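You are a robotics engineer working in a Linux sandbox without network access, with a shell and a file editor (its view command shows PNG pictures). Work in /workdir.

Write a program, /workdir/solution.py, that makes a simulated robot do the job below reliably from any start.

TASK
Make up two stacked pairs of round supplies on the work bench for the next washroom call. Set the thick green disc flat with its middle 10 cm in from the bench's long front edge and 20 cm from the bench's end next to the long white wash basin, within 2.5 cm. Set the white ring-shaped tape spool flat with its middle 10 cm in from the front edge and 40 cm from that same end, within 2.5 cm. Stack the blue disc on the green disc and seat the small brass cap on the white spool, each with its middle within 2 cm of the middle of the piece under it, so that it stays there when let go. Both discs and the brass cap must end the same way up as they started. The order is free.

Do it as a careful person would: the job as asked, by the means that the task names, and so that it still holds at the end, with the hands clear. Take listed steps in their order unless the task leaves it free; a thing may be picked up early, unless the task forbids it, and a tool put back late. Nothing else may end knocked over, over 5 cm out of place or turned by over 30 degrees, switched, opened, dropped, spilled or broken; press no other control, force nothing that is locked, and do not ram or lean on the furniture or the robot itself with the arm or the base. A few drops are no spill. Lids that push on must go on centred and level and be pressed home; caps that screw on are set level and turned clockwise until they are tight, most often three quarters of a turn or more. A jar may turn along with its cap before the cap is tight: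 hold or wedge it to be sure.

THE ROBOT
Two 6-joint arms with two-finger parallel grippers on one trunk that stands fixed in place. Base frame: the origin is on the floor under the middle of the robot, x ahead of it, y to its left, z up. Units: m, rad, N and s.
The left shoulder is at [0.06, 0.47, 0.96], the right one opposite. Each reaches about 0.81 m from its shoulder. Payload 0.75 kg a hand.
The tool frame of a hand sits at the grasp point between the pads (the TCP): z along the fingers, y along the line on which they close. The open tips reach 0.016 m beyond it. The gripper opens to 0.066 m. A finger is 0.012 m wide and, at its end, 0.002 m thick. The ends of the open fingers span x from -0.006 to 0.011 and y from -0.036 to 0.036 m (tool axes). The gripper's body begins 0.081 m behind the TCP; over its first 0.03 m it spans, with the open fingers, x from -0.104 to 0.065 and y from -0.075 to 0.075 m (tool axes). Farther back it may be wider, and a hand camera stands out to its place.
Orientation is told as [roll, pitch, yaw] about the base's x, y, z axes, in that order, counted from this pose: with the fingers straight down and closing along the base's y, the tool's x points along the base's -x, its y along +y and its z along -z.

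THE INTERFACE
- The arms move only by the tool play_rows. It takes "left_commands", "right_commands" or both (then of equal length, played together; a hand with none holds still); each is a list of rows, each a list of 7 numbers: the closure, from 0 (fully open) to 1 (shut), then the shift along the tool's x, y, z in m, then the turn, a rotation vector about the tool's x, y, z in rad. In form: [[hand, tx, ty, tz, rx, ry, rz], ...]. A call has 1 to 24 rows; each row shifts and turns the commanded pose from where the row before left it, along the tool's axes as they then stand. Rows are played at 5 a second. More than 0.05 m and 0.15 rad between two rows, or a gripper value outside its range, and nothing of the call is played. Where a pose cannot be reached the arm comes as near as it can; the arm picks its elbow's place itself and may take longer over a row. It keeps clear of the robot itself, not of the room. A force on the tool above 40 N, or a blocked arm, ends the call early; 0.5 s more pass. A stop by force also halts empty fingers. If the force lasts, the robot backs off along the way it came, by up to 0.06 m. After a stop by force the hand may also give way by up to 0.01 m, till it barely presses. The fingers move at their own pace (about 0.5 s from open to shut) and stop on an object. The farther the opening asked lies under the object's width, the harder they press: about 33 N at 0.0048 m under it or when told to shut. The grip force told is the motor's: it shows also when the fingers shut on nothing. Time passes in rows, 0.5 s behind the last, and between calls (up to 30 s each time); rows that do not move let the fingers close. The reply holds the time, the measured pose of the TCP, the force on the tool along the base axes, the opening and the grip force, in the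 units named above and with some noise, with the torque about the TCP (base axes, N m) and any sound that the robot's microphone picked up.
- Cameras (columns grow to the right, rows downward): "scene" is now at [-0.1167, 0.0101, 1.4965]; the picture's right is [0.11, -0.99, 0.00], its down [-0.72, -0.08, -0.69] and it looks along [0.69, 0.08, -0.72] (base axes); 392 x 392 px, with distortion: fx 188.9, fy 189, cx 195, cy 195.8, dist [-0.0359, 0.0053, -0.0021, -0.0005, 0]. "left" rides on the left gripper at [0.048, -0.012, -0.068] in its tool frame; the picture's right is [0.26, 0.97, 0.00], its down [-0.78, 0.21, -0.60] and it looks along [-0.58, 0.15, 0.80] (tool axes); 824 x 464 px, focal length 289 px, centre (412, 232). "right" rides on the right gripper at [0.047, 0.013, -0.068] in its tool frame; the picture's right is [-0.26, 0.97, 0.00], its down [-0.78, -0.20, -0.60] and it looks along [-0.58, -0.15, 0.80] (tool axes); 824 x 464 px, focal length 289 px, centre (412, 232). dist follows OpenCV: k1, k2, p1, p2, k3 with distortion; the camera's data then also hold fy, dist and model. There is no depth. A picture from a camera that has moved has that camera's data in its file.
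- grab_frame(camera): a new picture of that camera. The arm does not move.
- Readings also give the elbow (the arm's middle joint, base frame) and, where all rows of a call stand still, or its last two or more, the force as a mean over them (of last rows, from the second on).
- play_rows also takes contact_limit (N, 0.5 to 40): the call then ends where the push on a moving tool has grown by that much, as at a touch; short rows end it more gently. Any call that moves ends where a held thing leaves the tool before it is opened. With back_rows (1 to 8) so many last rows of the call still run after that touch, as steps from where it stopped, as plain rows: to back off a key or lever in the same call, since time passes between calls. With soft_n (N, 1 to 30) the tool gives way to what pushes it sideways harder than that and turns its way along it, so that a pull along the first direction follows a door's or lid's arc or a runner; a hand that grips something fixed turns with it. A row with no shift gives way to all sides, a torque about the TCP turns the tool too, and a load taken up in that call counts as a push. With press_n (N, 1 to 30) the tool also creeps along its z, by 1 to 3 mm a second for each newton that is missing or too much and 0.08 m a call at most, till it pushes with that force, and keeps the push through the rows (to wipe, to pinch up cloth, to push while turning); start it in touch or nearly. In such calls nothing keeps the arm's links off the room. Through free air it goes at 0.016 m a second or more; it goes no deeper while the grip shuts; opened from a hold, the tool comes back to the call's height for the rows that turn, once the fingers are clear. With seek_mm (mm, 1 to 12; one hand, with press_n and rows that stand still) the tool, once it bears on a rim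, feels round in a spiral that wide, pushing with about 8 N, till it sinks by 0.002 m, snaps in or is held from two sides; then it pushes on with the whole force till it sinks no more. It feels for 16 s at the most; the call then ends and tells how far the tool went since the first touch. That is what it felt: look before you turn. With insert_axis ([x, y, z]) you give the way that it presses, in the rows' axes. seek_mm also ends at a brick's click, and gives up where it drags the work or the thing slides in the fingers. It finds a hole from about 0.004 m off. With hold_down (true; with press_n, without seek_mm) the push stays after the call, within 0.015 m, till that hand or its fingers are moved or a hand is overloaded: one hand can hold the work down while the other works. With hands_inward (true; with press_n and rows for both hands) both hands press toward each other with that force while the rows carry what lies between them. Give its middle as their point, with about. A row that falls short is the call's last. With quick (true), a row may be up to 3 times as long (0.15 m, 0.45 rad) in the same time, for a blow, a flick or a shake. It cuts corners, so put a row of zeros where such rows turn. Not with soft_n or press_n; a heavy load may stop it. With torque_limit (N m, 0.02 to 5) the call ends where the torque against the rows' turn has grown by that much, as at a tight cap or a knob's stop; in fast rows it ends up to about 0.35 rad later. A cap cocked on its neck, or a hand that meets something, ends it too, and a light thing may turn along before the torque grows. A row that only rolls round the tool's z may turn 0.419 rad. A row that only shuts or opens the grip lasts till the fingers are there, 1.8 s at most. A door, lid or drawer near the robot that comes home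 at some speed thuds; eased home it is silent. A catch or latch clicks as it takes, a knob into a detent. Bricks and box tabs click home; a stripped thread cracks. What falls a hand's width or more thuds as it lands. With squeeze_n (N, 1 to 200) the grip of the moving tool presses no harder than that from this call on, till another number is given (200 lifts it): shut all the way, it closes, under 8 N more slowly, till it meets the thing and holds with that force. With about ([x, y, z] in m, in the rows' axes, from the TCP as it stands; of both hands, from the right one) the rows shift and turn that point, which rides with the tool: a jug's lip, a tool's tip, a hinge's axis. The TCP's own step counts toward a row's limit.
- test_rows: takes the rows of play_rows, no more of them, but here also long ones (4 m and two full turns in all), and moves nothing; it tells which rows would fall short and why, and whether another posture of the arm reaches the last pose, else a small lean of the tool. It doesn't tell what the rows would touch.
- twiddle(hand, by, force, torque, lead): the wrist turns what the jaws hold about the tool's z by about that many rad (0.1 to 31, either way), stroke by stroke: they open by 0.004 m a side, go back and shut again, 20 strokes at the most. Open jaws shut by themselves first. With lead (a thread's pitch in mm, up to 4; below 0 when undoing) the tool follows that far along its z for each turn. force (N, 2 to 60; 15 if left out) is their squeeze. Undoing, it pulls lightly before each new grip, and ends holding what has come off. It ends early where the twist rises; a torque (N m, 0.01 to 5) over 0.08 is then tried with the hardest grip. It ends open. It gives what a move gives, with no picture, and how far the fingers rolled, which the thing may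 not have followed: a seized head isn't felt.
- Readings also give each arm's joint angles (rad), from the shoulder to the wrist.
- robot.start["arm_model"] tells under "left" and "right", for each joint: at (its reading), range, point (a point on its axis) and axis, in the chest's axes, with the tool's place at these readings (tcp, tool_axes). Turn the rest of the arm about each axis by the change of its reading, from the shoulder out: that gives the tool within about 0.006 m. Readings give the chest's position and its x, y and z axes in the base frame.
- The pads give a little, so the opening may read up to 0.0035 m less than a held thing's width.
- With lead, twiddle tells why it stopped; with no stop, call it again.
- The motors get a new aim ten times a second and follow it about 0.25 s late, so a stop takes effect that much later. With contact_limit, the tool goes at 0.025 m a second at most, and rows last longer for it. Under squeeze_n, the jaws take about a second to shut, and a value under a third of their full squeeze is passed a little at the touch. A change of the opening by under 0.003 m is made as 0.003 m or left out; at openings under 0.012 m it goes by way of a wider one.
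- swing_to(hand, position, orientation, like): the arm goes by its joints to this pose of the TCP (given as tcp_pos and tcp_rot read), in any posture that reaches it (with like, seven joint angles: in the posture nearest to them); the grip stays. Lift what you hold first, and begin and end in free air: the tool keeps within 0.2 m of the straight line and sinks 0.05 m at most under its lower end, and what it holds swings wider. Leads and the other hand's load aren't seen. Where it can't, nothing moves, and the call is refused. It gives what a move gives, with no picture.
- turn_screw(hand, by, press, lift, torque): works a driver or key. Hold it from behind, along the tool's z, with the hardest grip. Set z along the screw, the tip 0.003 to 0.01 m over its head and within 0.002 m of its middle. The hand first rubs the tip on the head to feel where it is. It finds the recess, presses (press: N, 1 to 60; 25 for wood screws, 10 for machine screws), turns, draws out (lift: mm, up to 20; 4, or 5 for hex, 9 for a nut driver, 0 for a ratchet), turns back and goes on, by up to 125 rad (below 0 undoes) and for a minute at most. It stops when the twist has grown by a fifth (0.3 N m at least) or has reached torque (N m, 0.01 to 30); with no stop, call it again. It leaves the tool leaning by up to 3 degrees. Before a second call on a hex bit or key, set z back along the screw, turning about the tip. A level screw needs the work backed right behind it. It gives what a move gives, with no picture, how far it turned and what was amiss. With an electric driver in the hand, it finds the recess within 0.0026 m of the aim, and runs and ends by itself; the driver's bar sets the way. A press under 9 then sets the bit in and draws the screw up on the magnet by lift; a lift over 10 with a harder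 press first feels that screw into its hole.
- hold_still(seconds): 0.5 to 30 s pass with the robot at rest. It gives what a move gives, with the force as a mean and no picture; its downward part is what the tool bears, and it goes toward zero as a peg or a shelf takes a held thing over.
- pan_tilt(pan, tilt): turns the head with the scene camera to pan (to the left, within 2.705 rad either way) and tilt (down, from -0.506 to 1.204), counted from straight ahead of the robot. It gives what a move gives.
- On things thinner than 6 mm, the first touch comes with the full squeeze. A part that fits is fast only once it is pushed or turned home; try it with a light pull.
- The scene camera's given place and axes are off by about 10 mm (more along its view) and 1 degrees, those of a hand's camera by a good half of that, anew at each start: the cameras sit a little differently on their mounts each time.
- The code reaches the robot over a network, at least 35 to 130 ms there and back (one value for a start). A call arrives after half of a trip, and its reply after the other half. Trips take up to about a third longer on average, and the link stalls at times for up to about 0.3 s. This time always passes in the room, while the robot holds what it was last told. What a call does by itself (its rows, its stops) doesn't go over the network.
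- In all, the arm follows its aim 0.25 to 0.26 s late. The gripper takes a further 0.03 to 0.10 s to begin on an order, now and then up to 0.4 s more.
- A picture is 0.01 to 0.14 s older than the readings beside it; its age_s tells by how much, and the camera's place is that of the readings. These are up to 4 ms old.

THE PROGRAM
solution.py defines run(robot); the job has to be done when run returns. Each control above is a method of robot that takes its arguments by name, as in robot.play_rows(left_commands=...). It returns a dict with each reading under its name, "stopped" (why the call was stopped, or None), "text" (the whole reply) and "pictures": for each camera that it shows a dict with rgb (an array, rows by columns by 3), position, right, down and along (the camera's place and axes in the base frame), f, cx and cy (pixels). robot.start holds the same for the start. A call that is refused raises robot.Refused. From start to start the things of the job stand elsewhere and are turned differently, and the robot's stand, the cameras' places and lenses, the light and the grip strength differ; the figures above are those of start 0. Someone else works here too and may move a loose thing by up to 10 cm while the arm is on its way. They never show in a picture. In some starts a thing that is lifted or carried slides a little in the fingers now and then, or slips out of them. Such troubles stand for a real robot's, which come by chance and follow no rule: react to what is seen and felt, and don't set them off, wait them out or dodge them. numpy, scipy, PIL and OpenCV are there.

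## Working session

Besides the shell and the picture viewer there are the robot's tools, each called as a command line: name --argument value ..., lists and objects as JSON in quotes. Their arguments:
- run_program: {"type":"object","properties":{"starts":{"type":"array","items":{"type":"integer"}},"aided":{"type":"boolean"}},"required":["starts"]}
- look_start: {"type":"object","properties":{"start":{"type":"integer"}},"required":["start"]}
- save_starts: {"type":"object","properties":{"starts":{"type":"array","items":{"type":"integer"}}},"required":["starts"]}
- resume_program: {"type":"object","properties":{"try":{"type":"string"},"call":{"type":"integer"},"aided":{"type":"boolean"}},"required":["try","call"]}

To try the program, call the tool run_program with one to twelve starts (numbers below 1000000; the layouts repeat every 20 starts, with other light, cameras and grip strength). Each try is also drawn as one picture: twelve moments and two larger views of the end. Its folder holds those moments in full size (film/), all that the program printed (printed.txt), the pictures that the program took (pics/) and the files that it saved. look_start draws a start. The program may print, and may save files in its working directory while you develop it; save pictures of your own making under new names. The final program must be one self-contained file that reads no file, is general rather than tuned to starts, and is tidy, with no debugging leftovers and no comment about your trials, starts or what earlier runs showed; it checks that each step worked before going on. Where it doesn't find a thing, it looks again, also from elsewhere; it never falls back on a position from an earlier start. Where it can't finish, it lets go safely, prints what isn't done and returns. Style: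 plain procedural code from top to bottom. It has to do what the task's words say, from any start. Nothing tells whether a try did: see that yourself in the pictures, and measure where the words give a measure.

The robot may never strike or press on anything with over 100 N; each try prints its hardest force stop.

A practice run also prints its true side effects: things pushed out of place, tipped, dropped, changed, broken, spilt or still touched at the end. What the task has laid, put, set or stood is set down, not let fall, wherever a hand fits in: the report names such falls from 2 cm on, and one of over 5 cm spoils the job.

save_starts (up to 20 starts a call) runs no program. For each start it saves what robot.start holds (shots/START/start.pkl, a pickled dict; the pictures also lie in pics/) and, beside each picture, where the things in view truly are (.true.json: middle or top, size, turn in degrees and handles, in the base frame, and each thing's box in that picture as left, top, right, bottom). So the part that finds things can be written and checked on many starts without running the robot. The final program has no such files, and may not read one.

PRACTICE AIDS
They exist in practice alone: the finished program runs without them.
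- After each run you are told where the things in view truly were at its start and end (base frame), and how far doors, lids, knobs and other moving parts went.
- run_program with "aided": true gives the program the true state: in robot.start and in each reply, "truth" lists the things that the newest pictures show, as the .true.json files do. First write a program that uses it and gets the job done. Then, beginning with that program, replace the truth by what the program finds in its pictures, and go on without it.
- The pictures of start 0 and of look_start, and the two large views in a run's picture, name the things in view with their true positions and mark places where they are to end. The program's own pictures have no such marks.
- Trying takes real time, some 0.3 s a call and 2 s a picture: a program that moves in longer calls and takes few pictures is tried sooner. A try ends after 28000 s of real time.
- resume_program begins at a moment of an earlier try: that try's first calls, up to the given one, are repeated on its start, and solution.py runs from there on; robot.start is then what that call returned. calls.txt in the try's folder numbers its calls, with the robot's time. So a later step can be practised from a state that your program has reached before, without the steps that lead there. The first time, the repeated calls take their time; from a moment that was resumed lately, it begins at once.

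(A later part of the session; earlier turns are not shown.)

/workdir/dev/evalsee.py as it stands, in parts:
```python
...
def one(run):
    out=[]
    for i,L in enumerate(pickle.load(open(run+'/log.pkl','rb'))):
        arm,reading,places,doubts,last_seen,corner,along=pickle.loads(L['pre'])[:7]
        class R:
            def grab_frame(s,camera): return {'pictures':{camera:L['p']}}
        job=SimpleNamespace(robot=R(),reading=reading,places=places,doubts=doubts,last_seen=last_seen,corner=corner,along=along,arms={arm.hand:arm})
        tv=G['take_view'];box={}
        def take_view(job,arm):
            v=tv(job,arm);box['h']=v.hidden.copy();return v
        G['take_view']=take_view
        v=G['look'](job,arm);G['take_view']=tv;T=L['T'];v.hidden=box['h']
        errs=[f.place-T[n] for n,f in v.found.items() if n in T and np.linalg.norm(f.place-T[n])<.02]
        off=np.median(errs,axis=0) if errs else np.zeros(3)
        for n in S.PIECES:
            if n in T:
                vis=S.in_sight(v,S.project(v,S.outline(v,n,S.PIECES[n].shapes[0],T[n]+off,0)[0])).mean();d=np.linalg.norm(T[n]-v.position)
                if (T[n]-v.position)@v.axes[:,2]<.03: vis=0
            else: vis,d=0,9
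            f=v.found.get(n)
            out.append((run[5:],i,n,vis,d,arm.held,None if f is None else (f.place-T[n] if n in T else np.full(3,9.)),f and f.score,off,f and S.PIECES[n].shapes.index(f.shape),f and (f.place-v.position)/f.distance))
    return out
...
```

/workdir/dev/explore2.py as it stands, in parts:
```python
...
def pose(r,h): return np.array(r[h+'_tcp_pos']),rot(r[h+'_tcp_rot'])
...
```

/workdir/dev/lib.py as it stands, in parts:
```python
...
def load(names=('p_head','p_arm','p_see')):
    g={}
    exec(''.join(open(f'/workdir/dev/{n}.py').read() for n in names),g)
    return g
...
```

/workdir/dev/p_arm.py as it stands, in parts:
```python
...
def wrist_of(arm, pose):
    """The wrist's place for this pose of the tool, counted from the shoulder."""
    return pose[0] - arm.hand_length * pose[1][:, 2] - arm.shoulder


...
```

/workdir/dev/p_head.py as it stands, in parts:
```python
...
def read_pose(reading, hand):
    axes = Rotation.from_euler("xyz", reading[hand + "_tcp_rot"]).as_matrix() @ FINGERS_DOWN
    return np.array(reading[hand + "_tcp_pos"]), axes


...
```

```bash
cd /workdir; grep -h PLAN runs/010*/trace.txt runs/011*/trace.txt | head -120
```

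```text
PLAN ('green', 'right', array([ 564.6, -232. ,  863.2]), array([604. , -60.5, 865. ]), None, 'tilt 35 yaw 25 37 cost 1.9')
PLAN ('spool', 'left', array([591.1, 417.4, 865.2]), array([604.6, 139.5, 865. ]), None, 'tilt 25 yaw -6 -31 cost 0.2')
PLAN ('spool', 'left', array([591.2, 417.8, 865.2]), array([604.6, 139.5, 865. ]), None, 'tilt 25 yaw -6 -31 cost 0.2')
PLAN ('cap', 'left', array([592.9, 271.6, 864.9]), array([608.1, 138.3, 880.8]), 'spool', 'tilt 25 yaw -20 -31 cost 0.4')
PLAN ('blue', 'left', array([618.8,  74.3, 865.7]), array([554.2,  19.6, 865. ]), None, 'tilt 35 yaw -65 -42 cost 7.4')
PLAN ('blue', 'right', array([554.5,  18.4, 868.3]), array([604.3, -61.9, 889.9]), 'green', 'tilt 40 yaw 45 37 cost 2.9')
PLAN None
PLAN None
PLAN ('green', 'right', array([ 630.3, -224.6,  861.2]), array([ 601.4, -113.6,  861.5]), None, 'tilt 25 yaw 23 33 cost 0.6')
PLAN ('green', 'right', array([ 625.2, -133.3,  858.9]), array([ 601.4, -113.6,  861.5]), None, 'tilt 30 yaw 31 33 cost 0.7')
PLAN ('green', 'right', array([ 621.5, -137.9,  860.7]), array([ 601.4, -113.6,  861.5]), None, 'tilt 30 yaw 31 33 cost 0.7')
PLAN ('spool', 'left', array([585.1, 378.9, 860.7]), array([606.2,  86.3, 861.5]), None, 'tilt 30 yaw -10 -35 cost 1.2')
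PLAN ('spool', 'left', array([614.4,  83.3, 859.8]), array([606.2,  86.3, 861.5]), None, 'tilt 35 yaw -35 -35 cost 1.6')
PLAN ('blue', 'right', array([608. , -40.9, 859.5]), array([ 605. , -114.3,  880.4]), 'green', 'tilt 35 yaw 53 33 cost 7.5')
PLAN ('cap', 'left', array([610.5, 242. , 858.7]), array([610.8,  87.5, 875.1]), 'spool', 'tilt 35 yaw -22 -35 cost 1.5')
PLAN None
PLAN None
PLAN ('cap', 'left', array([627. ,  76.8, 859.5]), array([608.8,  82.4, 872.7]), 'spool', 'tilt 35 yaw -35 -35 cost 2.6')
PLAN None
PLAN None
PLAN ('cap', 'left', array([627.5,  77. , 860.2]), array([609.2,  82.2, 872.8]), 'spool', 'tilt 35 yaw -35 -35 cost 2.7')
PLAN None
PLAN ('cap', 'left', array([625.9,  77.2, 860.3]), array([608.7,  81.8, 872.7]), 'spool', 'tilt 35 yaw -35 -35 cost 2.5')
PLAN None
PLAN None
PLAN None
PLAN ('green', 'right', array([ 627.1, -309.3,  865.7]), array([ 599.5, -157.3,  864.9]), None, 'tilt 20 yaw 16 30 cost 0.2')
PLAN ('green', 'right', array([ 696.5, -289.2,  863. ]), array([ 599.5, -157.3,  864.9]), None, 'tilt 30 yaw 16 30 cost 0.9')
PLAN ('spool', 'left', array([554.7, 171.5, 864.3]), array([600.2,  42.7, 864.9]), None, 'tilt 35 yaw -31 -38 cost 2.5')
PLAN ('blue', 'right', array([639.5, -83. , 862.4]), array([ 601.4, -158.7,  883.8]), 'green', 'tilt 40 yaw 49 30 cost 3.7')
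PLAN ('cap', 'left', array([563.7,  97.4, 861.8]), array([601.1,  38.7, 875.8]), 'spool', 'tilt 40 yaw -37 -39 cost 2.9')
PLAN None
PLAN None
PLAN ('green', 'right', array([ 649.1, -338.1,  865.8]), array([ 599.7, -157.3,  861.3]), None, 'tilt 20 yaw 13 30 cost 0.1')
PLAN ('spool', 'left', array([581.9, 207.3, 860.5]), array([601.2,  42.7, 861.3]), None, 'tilt 35 yaw -27 -38 cost 2.5')
PLAN ('blue', 'right', array([ 534.6, -207.9,  864.3]), array([ 599.9, -157.3,  884.5]), 'green', 'tilt 25 yaw 29 30 cost 0.2')
PLAN ('cap', 'left', array([556.5,  97.6, 863.6]), array([601.6,  42. , 880.8]), 'spool', 'tilt 40 yaw -37 -38 cost 2.8')
PLAN None
PLAN None
PLAN ('green', 'right', array([ 644. , -186.3,  866.4]), array([600.8, -62.1, 864. ]), None, 'tilt 35 yaw 26 37 cost 1.7')
PLAN ('blue', 'left', array([599.5,  74.4, 865.2]), array([551.,  18., 864.]), None, 'tilt 35 yaw -36 -43 cost 1.5')
PLAN ('spool', 'left', array([557.2, 406.6, 860.2]), array([601.2, 137.9, 864. ]), None, 'tilt 25 yaw -7 -32 cost 0.2')
PLAN ('blue', 'right', array([553.8,  19.8, 859.4]), array([605. , -63.2, 879.7]), 'green', 'tilt 40 yaw 45 37 cost 2.9')
PLAN ('blue', 'right', array([543.6,  11.4, 862.6]), array([600.8, -64.4, 883.6]), 'green', 'tilt 35 yaw 45 37 cost 2.2')
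PLAN ('cap', 'left', array([554. , 272.7, 857.7]), array([602.8, 138.4, 876.4]), 'spool', 'tilt 25 yaw -22 -31 cost 0.2')
PLAN ('cap', 'left', array([641.4, 236.2, 857.9]), array([602.8, 138.4, 876.4]), 'spool', 'tilt 25 yaw -22 -31 cost 0.2')
PLAN None
PLAN None
PLAN ('green', 'right', array([ 531.6, -171.2,  865.8]), array([603.5, -56.9, 865.2]), None, 'tilt 35 yaw 32 37 cost 2.0')
PLAN ('spool', 'left', array([568.1, 415. , 863.3]), array([606.1, 143.1, 865.2]), None, 'tilt 25 yaw -6 -31 cost 0.2')
PLAN ('spool', 'left', array([567.2, 416.8, 862.8]), array([606.1, 143.1, 865.2]), None, 'tilt 25 yaw -6 -31 cost 0.2')
PLAN ('cap', 'left', array([586.2, 306.3, 859.4]), array([607. , 140.4, 874.1]), 'spool', 'tilt 25 yaw -17 -31 cost 0.3')
PLAN ('blue', 'left', array([622. ,  21.6, 859.7]), array([554.6,  23.8, 865.2]), None, 'tilt 40 yaw -39 -42 cost 5.6')
PLAN ('blue', 'right', array([556.9,  22.5, 859.4]), array([606.7, -63.2, 880.3]), 'green', 'tilt 40 yaw 45 37 cost 3.1')
PLAN None
PLAN None
PLAN ('green', 'right', array([ 687.5, -150.3,  863.8]), array([ 602.1, -107. ,  864.7]), None, 'tilt 40 yaw 27 34 cost 3.6')
PLAN ('spool', 'left', array([585.7, 247.2, 864.5]), array([604.4,  93. , 864.7]), None, 'tilt 30 yaw -23 -35 cost 0.9')
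PLAN ('blue', 'right', array([530. ,  14. , 862.1]), array([ 603. , -109.7,  885.9]), 'green', 'tilt 35 yaw 46 34 cost 1.6')
PLAN ('cap', 'left', array([568.2, 163. , 860.6]), array([607. ,  93.6, 876.9]), 'spool', 'tilt 30 yaw -31 -35 cost 1.2')
PLAN ('cap', 'left', array([653.3, 161.7, 859.9]), array([606.9,  93.2, 876.1]), 'spool', 'tilt 35 yaw -27 -35 cost 1.5')
PLAN None
PLAN None
PLAN ('green', 'right', array([ 652.4, -149.9,  860.8]), array([602.2, -61.3, 865. ]), None, 'tilt 35 yaw 28 37 cost 1.7')
PLAN ('blue', 'left', array([543.3, 160.9, 857.1]), array([550.6,  17.7, 865. ]), None, 'tilt 30 yaw -33 -43 cost 1.2')
PLAN ('spool', 'left', array([568.9, 330.3, 868.6]), array([598.2, 138.7, 865. ]), None, 'tilt 25 yaw -45 -32 cost 0.7')
PLAN ('blue', 'right', array([551. ,  16.3, 866.6]), array([604.7, -58.8, 879.9]), 'green', 'tilt 40 yaw 45 37 cost 2.8')
PLAN ('cap', 'left', array([552.7, 275.2, 865.8]), array([601.5, 137. , 882. ]), 'spool', 'tilt 25 yaw -22 -32 cost 0.2')
PLAN None
PLAN None
PLAN ('green', 'right', array([ 581.9, -256.7,  861. ]), array([ 607.4, -113. ,  860.7]), None, 'tilt 30 yaw 22 33 cost 0.7')
PLAN ('spool', 'left', array([619.7, 331.2, 861.6]), array([606.9,  87. , 860.7]), None, 'tilt 30 yaw -14 -35 cost 1.3')
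PLAN ('blue', 'right', array([532.7,   7.4, 858.9]), array([ 606.7, -113.4,  879.7]), 'green', 'tilt 35 yaw 45 33 cost 1.5')
PLAN ('cap', 'left', array([595.3, 157. , 852.7]), array([607.7,  84. , 874. ]), 'spool', 'tilt 35 yaw -30 -35 cost 1.5')
PLAN None
PLAN None
PLAN ('blue', 'left', array([658.4,  29.3, 869.3]), array([550.7,  22. , 867.7]), None, 'tilt 50 yaw -36 -42 cost 8.4')
PLAN ('green', 'right', array([ 598.2, -167.4,  866.9]), array([600.7, -58. , 867.7]), None, 'tilt 35 yaw 29 37 cost 1.8')
PLAN ('spool', 'left', array([562.6, 291.2, 866.6]), array([600.8, 142. , 867.7]), None, 'tilt 25 yaw -50 -31 cost 0.7')
PLAN ('blue', 'right', array([567.5,  22.2, 863.2]), array([603. , -57.2, 887.7]), 'green', 'tilt 45 yaw 29 37 cost 4.7')
PLAN ('cap', 'left', array([563.3, 226. , 862.7]), array([602.4, 141. , 878.8]), 'spool', 'tilt 25 yaw -26 -31 cost 0.2')
PLAN None
PLAN None
PLAN ('spool', 'left', array([562.6, 351.5, 863.2]), array([605.8,  89.2, 864.6]), None, 'tilt 30 yaw -13 -35 cost 1.1')
PLAN ('cap', 'left', array([575.7, 196.9, 859.7]), array([607.5,  89.2, 875.1]), 'spool', 'tilt 30 yaw -28 -35 cost 1.4')
PLAN ('blue', 'right', array([605.7, -52.6, 858.8]), array([554.6, -30.2, 864.6]), None, 'tilt 35 yaw 37 42 cost 2.3')
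PLAN ('green', 'right', array([ 534.6, -207.5,  865.1]), array([ 603.7, -110.8,  864.6]), None, 'tilt 30 yaw 29 33 cost 0.7')
PLAN ('blue', 'right', array([557.2, -28.3, 863.7]), array([ 606.9, -109.4,  886.4]), 'green', 'tilt 30 yaw 42 33 cost 1.2')
PLAN None
PLAN ('green', 'right', array([ 600. , -158. ,  867.3]), array([600.8, -51.8, 864.9]), None, 'tilt 35 yaw 30 38 cost 2.0')
PLAN ('blue', 'right', array([548.6,  38.6, 861.4]), array([603.6, -48.6, 885.6]), 'green', 'tilt 40 yaw 46 38 cost 3.7')
PLAN ('blue', 'right', array([ 576.3, -136.6,  864.8]), array([607.4, -53.1, 885. ]), 'green', 'tilt 40 yaw 33 37 cost 2.8')
PLAN ('blue', 'right', array([ 574.2, -136.9,  865.4]), array([607.3, -52.2, 886. ]), 'green', 'tilt 40 yaw 33 37 cost 2.8')
PLAN ('blue', 'right', array([ 575.3, -137.1,  865.3]), array([606.2, -53.4, 885.9]), 'green', 'tilt 35 yaw 33 37 cost 2.7')
PLAN ('cap', 'left', array([552.6, 152.6, 861.3]), array([550.9,  68.3, 864.9]), None, 'tilt 25 yaw -33 -39 cost 0.2')
PLAN ('cap', 'left', array([555.1, 140. , 861.8]), array([550.9,  68.3, 864.9]), None, 'tilt 25 yaw -34 -39 cost 0.2')
PLAN ('spool', 'left', array([571.4, 253.6, 864.6]), array([601. , 148.2, 864.9]), None, 'tilt 25 yaw -23 -31 cost 0.2')
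PLAN ('cap', 'left', array([553.9,  65.5, 862.6]), array([603.8, 146. , 879.5]), 'spool', 'tilt 25 yaw -39 -31 cost 0.2')
PLAN None
PLAN None
PLAN None
PLAN ('cap', 'left', array([608.7, 157.4, 876. ]), array([601.4, 146.5, 878.1]), 'spool', 'tilt 25 yaw -30 -31 cost 0.2')
PLAN None
PLAN None
PLAN ('cap', 'left', array([609. , 158.6, 875.8]), array([602.7, 146.8, 878.7]), 'spool', 'tilt 25 yaw -30 -31 cost 0.2')
PLAN ('cap', 'left', array([608.5, 158.6, 876.4]), array([601.9, 146.2, 878.4]), 'spool', 'tilt 25 yaw -30 -31 cost 0.2')
PLAN None
PLAN None
PLAN None
PLAN ('cap', 'left', array([608.7, 158. , 876.2]), array([601.5, 147.1, 878.1]), 'spool', 'tilt 25 yaw -30 -31 cost 0.2')
PLAN None
PLAN None
PLAN ('cap', 'left', array([609.3, 158. , 876.3]), array([601.4, 146.6, 878.1]), 'spool', 'tilt 25 yaw -30 -31 cost 0.2')
PLAN None
PLAN None
PLAN ('cap', 'left', array([608.4, 157.8, 876.1]), array([601.2, 146.2, 878.2]), 'spool', 'tilt 25 yaw -30 -31 cost 0.2')
PLAN None
PLAN None
PLAN None
PLAN ('green', 'right', array([ 648.4, -182.9,  864. ]), array([ 600.8, -112. ,  863.7]), None, 'tilt 30 yaw 26 34 cost 0.7')
```

```bash
cd /workdir; cat > dev/an21.py <<'E'
import sys,pickle,glob
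sys.path.insert(0,'/workdir/dev')
import numpy as np,lib
from types import SimpleNamespace
G=lib.load();S=SimpleNamespace(**G)
np.set_printoptions(precision=3,suppress=True,linewidth=200)
def wrist_bend(arm, pose):
    wrist = S.wrist_of(arm, pose)
    level = np.hypot(*wrist[:2])
    pitch = np.arctan2(wrist[2], level) - np.arccos(min(1, np.linalg.norm(wrist) / arm.reach))
    return np.arcsin(pose[1][:, 2] @ np.r_[np.sin(pitch) * wrist[:2] / level, -np.cos(pitch)])
R=[];F=[];B=[];oor=0
for run in sorted(glob.glob('runs/01[01]*/log.pkl')):
    for L in pickle.load(open(run,'rb')):
        arm,reading=pickle.loads(L['pre'])[:2]
        R.append(arm.lag_rising);F.append(arm.lag_falling)
        q=reading[arm.hand+'_joint angles']
        B.append((wrist_bend(arm,S.read_pose(reading,arm.hand)),np.arcsin(np.sin(q[5])*np.cos(q[4])),q[4],q[5]))
        oor+='out of reach' in reading['text']
for A in(R,F): print(np.percentile(np.array(A),[0,1,10,50,90,99,100],axis=0)*1e3)
B=np.array(B);print(np.percentile(B[:,0]-B[:,1],[0,1,50,99,100]),np.percentile(B,[0,1,10,50,100],axis=0),oor)
print(reading.keys());print(reading['text'])
E
python3 dev/an21.py; grep -l "out of reach" runs/*/* 2>/dev/null | head -20; ls runs/016_start2 | head -20; head -c 1500 runs/016_start2/calls.txt
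```

```text
[[-15.29  -26.803 -23.366 -14.586 -22.29  -19.226]
 [-12.026 -23.891 -12.693 -11.766 -19.381 -13.991]
 [ -7.305 -19.802  -7.583  -6.273 -13.027  -8.995]
 [ -3.004   4.754  -0.782  -1.497  -3.061  -3.663]
 [ -0.457  13.212   8.095   6.775   2.959   1.609]
 [  2.335  36.014  13.426  11.933   8.017   5.471]
 [  4.532  44.179  17.589  17.606  12.69    9.043]]
[[ -6.608  -5.458 -10.512  -6.868  -8.912 -10.063]
 [ -5.841  -4.33   -2.897  -2.758  -6.231  -7.646]
 [ -3.704  -0.04    6.319   0.784  -1.326  -2.964]
 [  2.487  33.103  14.41    5.736   5.249   3.124]
 [  6.799  51.192  21.174  12.329  10.223   8.873]
 [ 13.696  63.331  26.832  18.428  14.926  13.725]
 [ 15.593  79.978  31.729  25.901  17.048  20.642]]
[-0.009 -0.001  0.005  0.011  0.012] [[ 0.203  0.199 -0.562  0.199]
 [ 0.4    0.394 -0.332  0.395]
 [ 0.61   0.603 -0.247  0.606]
 [ 0.902  0.9   -0.026  0.928]
 [ 1.277  1.269  0.48   1.304]] 0
dict_keys(['stopped', 'text', 'clock', 'left_tcp_pos', 'left_tcp_rot', 'left_wrist_force', 'left_wrist_torque', 'left_opening', 'left_grasp_force', 'left_joint angles', 'left_elbow', 'right_tcp_pos', 'right_tcp_rot', 'right_wrist_force', 'right_wrist_torque', 'right_opening', 'right_grasp_force', 'right_joint angles', 'right_elbow', "left joints allow a turn about the tool's z of", 'chest position', 'chest axes', 'head pan, tilt', 'truth', 'pictures'])
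clock: 305.0
left_tcp_pos: [0.5649, 0.1745, 0.9885]
left_tcp_rot: [0.0, -0.62, -0.557]
left_wrist_force: [-14.1, 9.6, -1.3]
left_wrist_torque: [0.31, 0.41, 0.0]
left_opening: 0.066
left_grasp_force: 0.1
left_joint angles: [0.522, 0.414, 0.0, 1.358, 0.03, 0.75, -0.051]
left_elbow: [0.2119, 0.3831, 1.2112]
right_tcp_pos: [0.3572, -0.3829, 1.1223]
right_tcp_rot: [-0.075, -0.389, 0.309]
right_wrist_force: [6.5, 4.4, 2.3]
right_wrist_torque: [0.03, -0.38, -0.01]
right_opening: 0.0655
right_grasp_force: 0.0
right_joint angles: [0.342, -0.401, 0.0, 1.813, -0.091, 1.344, 0.051]
right_elbow: [0.0011, -0.491, 1.2589]
left joints allow a turn about the tool's z of: [2.967, -2.967]
chest position: [0.0, -0.0002, 0.96]
chest axes: [[1.0, 0.0, 0.0], [0.0, 1.0, 0.0], [0.0, 0.0, 1.0]]
head pan, tilt: [0.014, 0.59]
runs/004_start0/log.pkl
runs/016_start2/printed.txt
runs/016_start2/trace.txt
calls.txt
film
film.png
log.pkl
pics
printed.txt
solution.py
trace.txt
1 1.7 s swing_to
2 3.0 s play_rows
3 5.1 s swing_to
4 6.4 s play_rows
5 10.9 s play_rows
6 12.7 s play_rows
7 18.2 s play_rows
8 19.8 s play_rows
9 25.5 s play_rows
10 27.2 s play_rows
11 28.8 s play_rows
12 30.4 s play_rows
13 36.3 s play_rows
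14 37.6 s play_rows
15 43.2 s play_rows
16 44.1 s play_rows
17 45.5 s play_rows
18 46.8 s play_rows
19 48.6 s play_rows
```

```bash
cd /workdir; sed -i 's/T\[n\]+off,0)\[0\]/T[n]+off,np.eye(3))[0]/' dev/evalsee.py; nproc; time python3 dev/evalsee.py '010*' '011*' 2>&1 | tail -40
```

```text
2
Still running in the background as job /tmp/bash_jobs.1000/81566e906847 (pid 4222).
```

```bash
cd /workdir; grep -n -i "out of reach" runs/016_start2/printed.txt | cut -c1-600 | head; sed -n 1,60p runs/016_start2/printed.txt | cut -c1-260; cat dev/explore6.py
```

```text
42:14 [0.37, 0.15, 0.0, 2.11, -1.99, 0.06, 2.03] aimerr [ 160.1   78.1 -204.7] [  7.4 -27.6   1.5] |  {'right hand out of reach, approached as far as the arm can': "row 3 (row 3: the arm can't take that pose from this posture; short by 0.023 m and 0.035 rad)", "right joints allow a turn about the tool's z of": [1.396, -5.236]}
4 [0.3, -0.34, 0.0, 1.78, -0.01, 1.38, 0.04] aimerr [ 3.2 -1.1 -8.6] [ 0.6  1.7 -0.1] |  {'left_mean force': [11.43, -4.82, 7.93], 'right_mean force': [2.03, -1.03, 1.61], "left joints allow a turn about the tool's z of": [2.967, -2.967]}
4 [0.3, -0.34, 0.0, 1.78, -0.01, 1.38, 0.04] aimerr [ 2.5  1.1 -7.6] [-0.4  1.4 -0.1] |  {'left_mean force': [10.06, -4.25, 5.88], 'right_mean force': [11.3, 2.68, 8.01], "right joints allow a turn about the tool's z of": [2.967, -2.967]}
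GO 50 (0.527, -0.292, 0.95)
19 [0.36, 0.13, 0.0, 2.04, 0.01, 0.09, -0.01] aimerr [-3.7 -2.8 -8.2] [-0.4  1.2 -0.2] |  {"right joints allow a turn about the tool's z of": [3.142, -3.142]}
GO 50 (0.557, -0.285, 0.92)
6 [0.35, 0.27, 0.0, 1.95, 0.14, 0.04, -0.15] aimerr [-6.2 -0.4 -7.9] [-0.4  1.1  0. ] |  {"right joints allow a turn about the tool's z of": [3.84, -3.316]}
GO 50 (0.6, 0.028, 0.93)
29 [0.74, 0.99, 0.0, 0.65, 0.01, 0.64, -0.02] aimerr [ -0.5  -2.4 -13.8] [-0.9  1.  -0.2] |  {"right joints allow a turn about the tool's z of": [2.967, -2.967]}
GO 50 (0.557, -0.285, 0.92)
29 [0.35, 0.27, 0.0, 1.96, 0.06, 0.04, -0.07] aimerr [ -1.6   1.3 -19.7] [-1.   2.2 -0.2] |  {"right joints allow a turn about the tool's z of": [3.665, -3.316]}
GO 55 (0.527, -0.292, 0.95)
5 [0.36, 0.13, 0.0, 2.1, -0.03, -0.05, 0.02] aimerr [ -0.3  -0.8 -18.4] [-0.9  2.3 -0.2] |  {"right joints allow a turn about the tool's z of": [3.316, -3.316]}
GO 55 (0.557, -0.285, 0.92)
5 [0.35, 0.28, 0.0, 2.0, -0.13, -0.11, 0.13] aimerr [-5.1 -0.8 -8.1] [-0.4  1.2  0.1] |  {"right joints allow a turn about the tool's z of": [2.967, -3.316]}
GO 55 (0.6, 0.028, 0.93)
28 [0.75, 0.89, 0.0, 0.88, -0.05, 0.41, 0.04] aimerr [ -3.3  -9.4 -13.5] [-0.9  0.6 -1.9] |  {"right joints allow a turn about the tool's z of": [2.967, -2.967]}
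GO 55 (0.557, -0.285, 0.92)
26 [0.37, 0.26, 0.0, 2.05, -2.94, 0.13, 2.96] aimerr [-11.8  -0.8 -20. ] [-0.8  1.8 -1.4] |  {"right joints allow a turn about the tool's z of": [0.175, -6.109]}
clock: 44.1
left_tcp_pos: [0.3613, 0.3799, 1.1127]
left_tcp_rot: [0.0, -0.326, -0.26]
left_wrist_force: [3.5, -1.7, 0.3]
left_wrist_torque: [-0.01, 0.02, 0.02]
left_opening: 0.0659
left_grasp_force: 0.0
left_joint angles: [0.298, -0.349, 0.0, 1.787, -0.014, 1.379, 0.038]
left_elbow: [0.0149, 0.4842, 1.262]
right_tcp_pos: [0.5475, -0.2873, 0.9184]
right_tcp_rot: [-0.002, -0.963, 0.338]
right_wrist_force: [14.7, 4.3, -5.8]
right_wrist_torque: [-0.14, 0.34, 0.09]
right_opening: 0.0659
right_grasp_force: 0.1
right_joint angles: [0.368, 0.26, 0.0, 2.049, -2.939, 0.133, 2.957]
right_elbow: [0.1859, -0.421, 1.2349]
right joints allow a turn about the tool's z of: [0.175, -6.109]
chest position: [0.0, 0.0, 0.9599]
chest axes: [[1.0, 0.0, 0.0], [0.0, 1.0, 0.0], [0.0, 0.0, 1.0]]
head pan, tilt: [-0.147, 0.606]
4 [0.37, 0.26, 0.0, 2.05, -2.94, 0.13, 2.96] aimerr [-12.2  -1.2 -20.2] [-0.9  1.8 -1.5] |  {'left_mean force': [3.0, -1.21, 0.62], 'right_mean force': [14.09, 5.5, -4.88], "right joints allow a turn about the tool's z of": [0.175, -6.109]}
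4 [0.37, 0.26, 0.0, 2.05, -2.94, 0.13, 2.96] aimerr [-12.5  -1.4 -20.3] [-0.9  1.8 -1.5] |  {'left_mean force': [3.11, -1.41, 0.24], 'right_mean force': [12.68, 5.3, -4.99], "right joints allow a turn about the tool's z of": [0.175, -6.109]}
14 [0.37, 0.15, 0.0, 2.11, -1.99, 0.06, 2.03] aimerr [ 160.1   78.1 -204.7] [  7.4 -27.6   1.5] |  {'right hand out of reach, approached as far as the arm can': "row 3 (row 3: the arm can't take that pose from this posture; short by 0.023 m and 0.035 rad)", "r
Stopped: the right hand stays 0.259 m off its way.
Not in place: brass cap, blue disc, white spool, green disc.

def play(job,arm,rows,end,_p=play,**o):
    r=_p(job,arm,rows,end,**o)
    import re
    t=job.reading['text']
    print(len(rows),np.round(job.reading[arm.hand+'_joint angles'],2).tolist(),'aimerr',(tcp_of(job,arm)-arm.aim[0])*1e3,np.degrees(turn_vector(read_pose(job.reading,arm.hand)[1]@arm.aim[1].T)),'|',t[:t.find('clock')][:400] if 'clock' in t else t[:400], {k:v for k,v in job.reading.items() if k not in job.robot.start and k not in('text','pictures','truth')})
    return r
def work(job):
    arm=job.arms['right']
    for tilt in (50,55):
        for p,yaw in (((.527,-.292,.95),21),((.557,-.285,.92),21),((.60,.028,.93),43),((.557,-.285,.92),21)):
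            print('GO',tilt,p)
            try: move(job,arm,(np.array(p),tool_axes(np.radians(tilt),np.radians(yaw))),step=0.015)
            except Trouble as t: print(t)
    print(job.reading['text'])
```

```bash
cat /tmp/bash_jobs.1000/81566e906847/stdout | cut -c1-400; cd /workdir; python3 - <<'E'
import pickle,numpy as np
rows=pickle.load(open('/tmp/rows.pkl','rb'))
for n in('cap','blue','spool','green'):
    sc=np.array([x[7] for x in rows if x[2]==n and x[1]<3 and x[6] is not None and np.linalg.norm(x[6]-x[8])<.012])
    print(n,len(sc),np.round(np.sort(sc)[:12],2))
E
```

```text
2
cap 0.22 309 miss 76 score pct [68. 81. 90.] 0:35 4:34 13:70 13:71 13:72 13:82 13:83 13:84 13:94 13:95 13:96 13:105 13:115 13:116 13:117 13:137 13:146 13:156 13:157 13:158 13:168 13:169 13:170 13:180 13:181 13:182 13:191 13:201 13:202 13:203 13:213 13:214 13:215 13:224 13:234 13:235 13:236 13:246 13:247 13:248
cap 0.5 401 miss 165 score pct [77. 79. 93.] 12:31 13:61 13:63 13:67 13:73 13:75 13:79 13:85 13:87 13:91 13:97 13:99 13:103 13:106 13:108 13:112 13:118 13:120 13:124 13:129 13:131 13:135 13:138 13:140 13:144 13:147 13:149 13:153 13:159 13:161 13:165 13:171 13:173 13:177 13:183 13:185 13:189 13:192 13:194 13:198
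blue 0.22 337 miss 2 score pct [78. 87. 96.] 3:13h 18:22
blue 0.5 384 miss 13 score pct [70. 86. 96.] 3:37 5:23 7:26 9:27 9:31 12:11 12:12 14:16 14:28 15:23 16:35 16:36 19:21
spool 0.22 365 miss 7 score pct [69. 77. 92.] 0:35 6:24 18:26 19:30 21:36 23:31 31:28
spool 0.5 352 miss 13 score pct [64. 74. 94.] 0:33 0:36 0:38 4:32 4:33 4:35 4:37 6:34 12:32 19:31 21:26 21:34 21:35
green 0.22 320 miss 10 score pct [70. 74. 90.] 0:30 2:21 4:37 5:21 13:126 13:127 13:128 15:21 18:26 21:32
green 0.5 420 miss 31 score pct [73. 78. 84.] 1:20 10:15 2:23 3:37 3:38 4:18 5:23 6:19 6:20 7:13 7:23 7:26 9:18 9:27 9:28 9:31 14:19 14:28 14:29 15:14 15:23 15:24 16:35 16:36 17:18 19:15 19:20 19:21 28:20 28:29 31:23
WRONG 010_start0 7 cap vis 0.51 d 0.37 green [16.6 51.8 -6.1] 0.83
WRONG 010_start0 8 cap vis 0.56 d 0.37 green [15.  53.7 -5.6] 0.79
WRONG 010_start0 9 cap vis 1.00 d 0.40 None [ 7.5 19.4 -3.9] 0.93
WRONG 010_start0 9 spool vis 0.93 d 0.55 None [  3.4 -12.4   3.1] 0.91
WRONG 010_start0 14 cap vis 1.00 d 0.59 None [ 6.2  8.1 -3.6] 0.91
WRONG 010_start0 33 cap vis 1.00 d 0.25 None [ 8.6 11.7 -3.5] 0.98
WRONG 010_start0 34 cap vis 1.00 d 0.22 None [10.5 14.2 -1.7] 0.89
WRONG 010_start0 36 cap vis 1.00 d 0.25 blue [ 8.4 15.3 -1.4] 0.87
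WRONG 010_start0 38 cap vis 1.00 d 0.29 None [ 7.4 14.4 -3. ] 0.92
WRONG 010_start0 39 cap vis 1.00 d 0.31 None [ 5.9 12.  -4.6] 0.96
WRONG 010_start4 9 cap vis 0.81 d 0.46 None [ 6.9 13.3  6.7] 0.90
WRONG 010_start9 12 cap vis 0.68 d 0.34 green [ 3.6 16.1  2.1] 0.85
WRONG 010_start9 25 cap vis 0.95 d 0.34 blue [ 1.8 16.   3.5] 0.91
WRONG 010_start9 26 cap vis 1.00 d 0.38 None [ 4.7 12.8  3.2] 0.98
WRONG 011_start12 30 cap vis 0.62 d 0.21 None [19.9 21.2 -2.6] 0.76
WRONG 011_start18 11 cap vis 1.00 d 0.41 None [ 3.7 15.2  1.1] 0.96
WRONG 011_start18 22 green vis 1.00 d 0.25 cap [-10.2  -0.9   3.8] 0.97
WRONG 011_start18 30 cap vis 1.00 d 0.26 None [ 8.3 10.5  1.6] 0.99
WRONG 011_start18 32 cap vis 1.00 d 0.22 None [10.6 13.6  2.9] 0.93
WRONG 011_start18 34 cap vis 1.00 d 0.26 blue [ 8.3 10.1  3.5] 0.93
WRONG 011_start18 35 cap vis 1.00 d 0.31 None [6.7 9.9 1.9] 0.97
WRONG 011_start19 33 cap vis 0.63 d 0.21 None [20.5  3.4 -5.2] 0.80
WRONG 011_start19 34 cap vis 0.57 d 0.21 None [21.4  4.6 -6.1] 0.78
WRONG 011_start31 22 cap vis 0.00 d 0.16 spool [ 206.9 -141.5    7.8] 0.78
WRONG 011_start31 29 cap vis 0.71 d 0.38 blue [ 1.3 20.6 -0.5] 0.90
WRONG 011_start31 30 cap vis 0.67 d 0.38 blue [ 2.4 22.3 -1.7] 0.86
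cap 62 [0.68 0.76 0.83 0.85 0.86 0.88 0.89 0.89 0.9  0.91 0.91 0.91]
blue 54 [0.83 0.83 0.84 0.86 0.88 0.9  0.91 0.91 0.91 0.91 0.92 0.93]
spool 50 [0.72 0.77 0.83 0.83 0.87 0.97 0.99 0.99 0.99 0.99 0.99 0.99]
green 61 [0.74 0.77 0.79 0.79 0.83 0.83 0.83 0.83 0.83 0.85 0.88 0.88]
```

```bash
cd /workdir; cat dev/show.py; python3 dev/show.py cap 200 011_start31:22; grep -n "cap \[7[6-9]" runs/01[345]*/trace.txt | cut -c1-260 | head
```

```text
import sys
sys.path.insert(0,'/workdir/dev')
from an17 import *
def tile(run,i,name,Z=4,H=50):
    job,arm,v,T=replay(run,i)
    pl=v.found[name].place if name in v.found else T[name]
    c=S.project(v,pl+S.UP*.008).astype(int)
    def cut(im): return cv2.resize(cv2.copyMakeBorder(im,H+200,H+200,H+200,H+200,cv2.BORDER_CONSTANT)[c[1]+200:c[1]+200+2*H,c[0]+200:c[0]+200+2*H],None,fx=Z,fy=Z,interpolation=cv2.INTER_CUBIC)
    im=cut(v.picture['rgb'])
    m=cut(cv2.cvtColor(np.clip(v.maps[name]*(200 if name=='spool' else 400),0,255).astype(np.uint8),cv2.COLOR_GRAY2RGB))
    for n,f in v.found.items():
        for p in S.project(v,S.outline(v,n,f.shape,f.place,f.axes)[0]):
            q=(p-c+H+.5)*Z
            cv2.circle(m,(int(q[0]),int(q[1])),1,(255,0,255) if n=='cap' else (255,0,0),-1)
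    cv2.putText(im,'%s %d'%(run,i),(3,14),0,.5,(255,255,0))
    return np.vstack([im,m])
if __name__=='__main__':
    name=sys.argv[1];H=int(sys.argv[2])
    ts=[tile(a.split(':')[0],int(a.split(':')[1]),name,max(1,200//H),H) for a in sys.argv[3:]]
    cv2.imwrite('/tmp/a.png',np.hstack(ts)[...,::-1])
runs/015_start15/trace.txt:107:        LOOK 24 l tw [-2.5  1.3  0.7] eye 0.99  TILT cap 96 [0.562, 0.095, 0.871] |cap [773  90 866][211  -5   7] 0.75 d10 |blue [573  17 861][ 3 -3  1] 0.89 d5 |spool [607  85 861][ 2 -3  1] 0.98 d4 |green [ 561 -209  861][ 3 -4
runs/015_start15/trace.txt:138:        LOOK 29 l tw [-2.6  1.2  0.8] eye 0.99  TILT cap 97 [0.562, 0.095, 0.871] |cap [781  88 863][219  -7   4] 0.77 d11 |blue [573  17 861][ 3 -3  1] 0.91 d5 |spool [607  85 861][ 2 -3  1] 0.98 d4 |green [ 562 -208  862][ 4 -3
```

```bash
cd /workdir; python3 dev/show.py cap 25 011_start31:22 015_start15:24 015_start15:29
```

```text
(no output)
```

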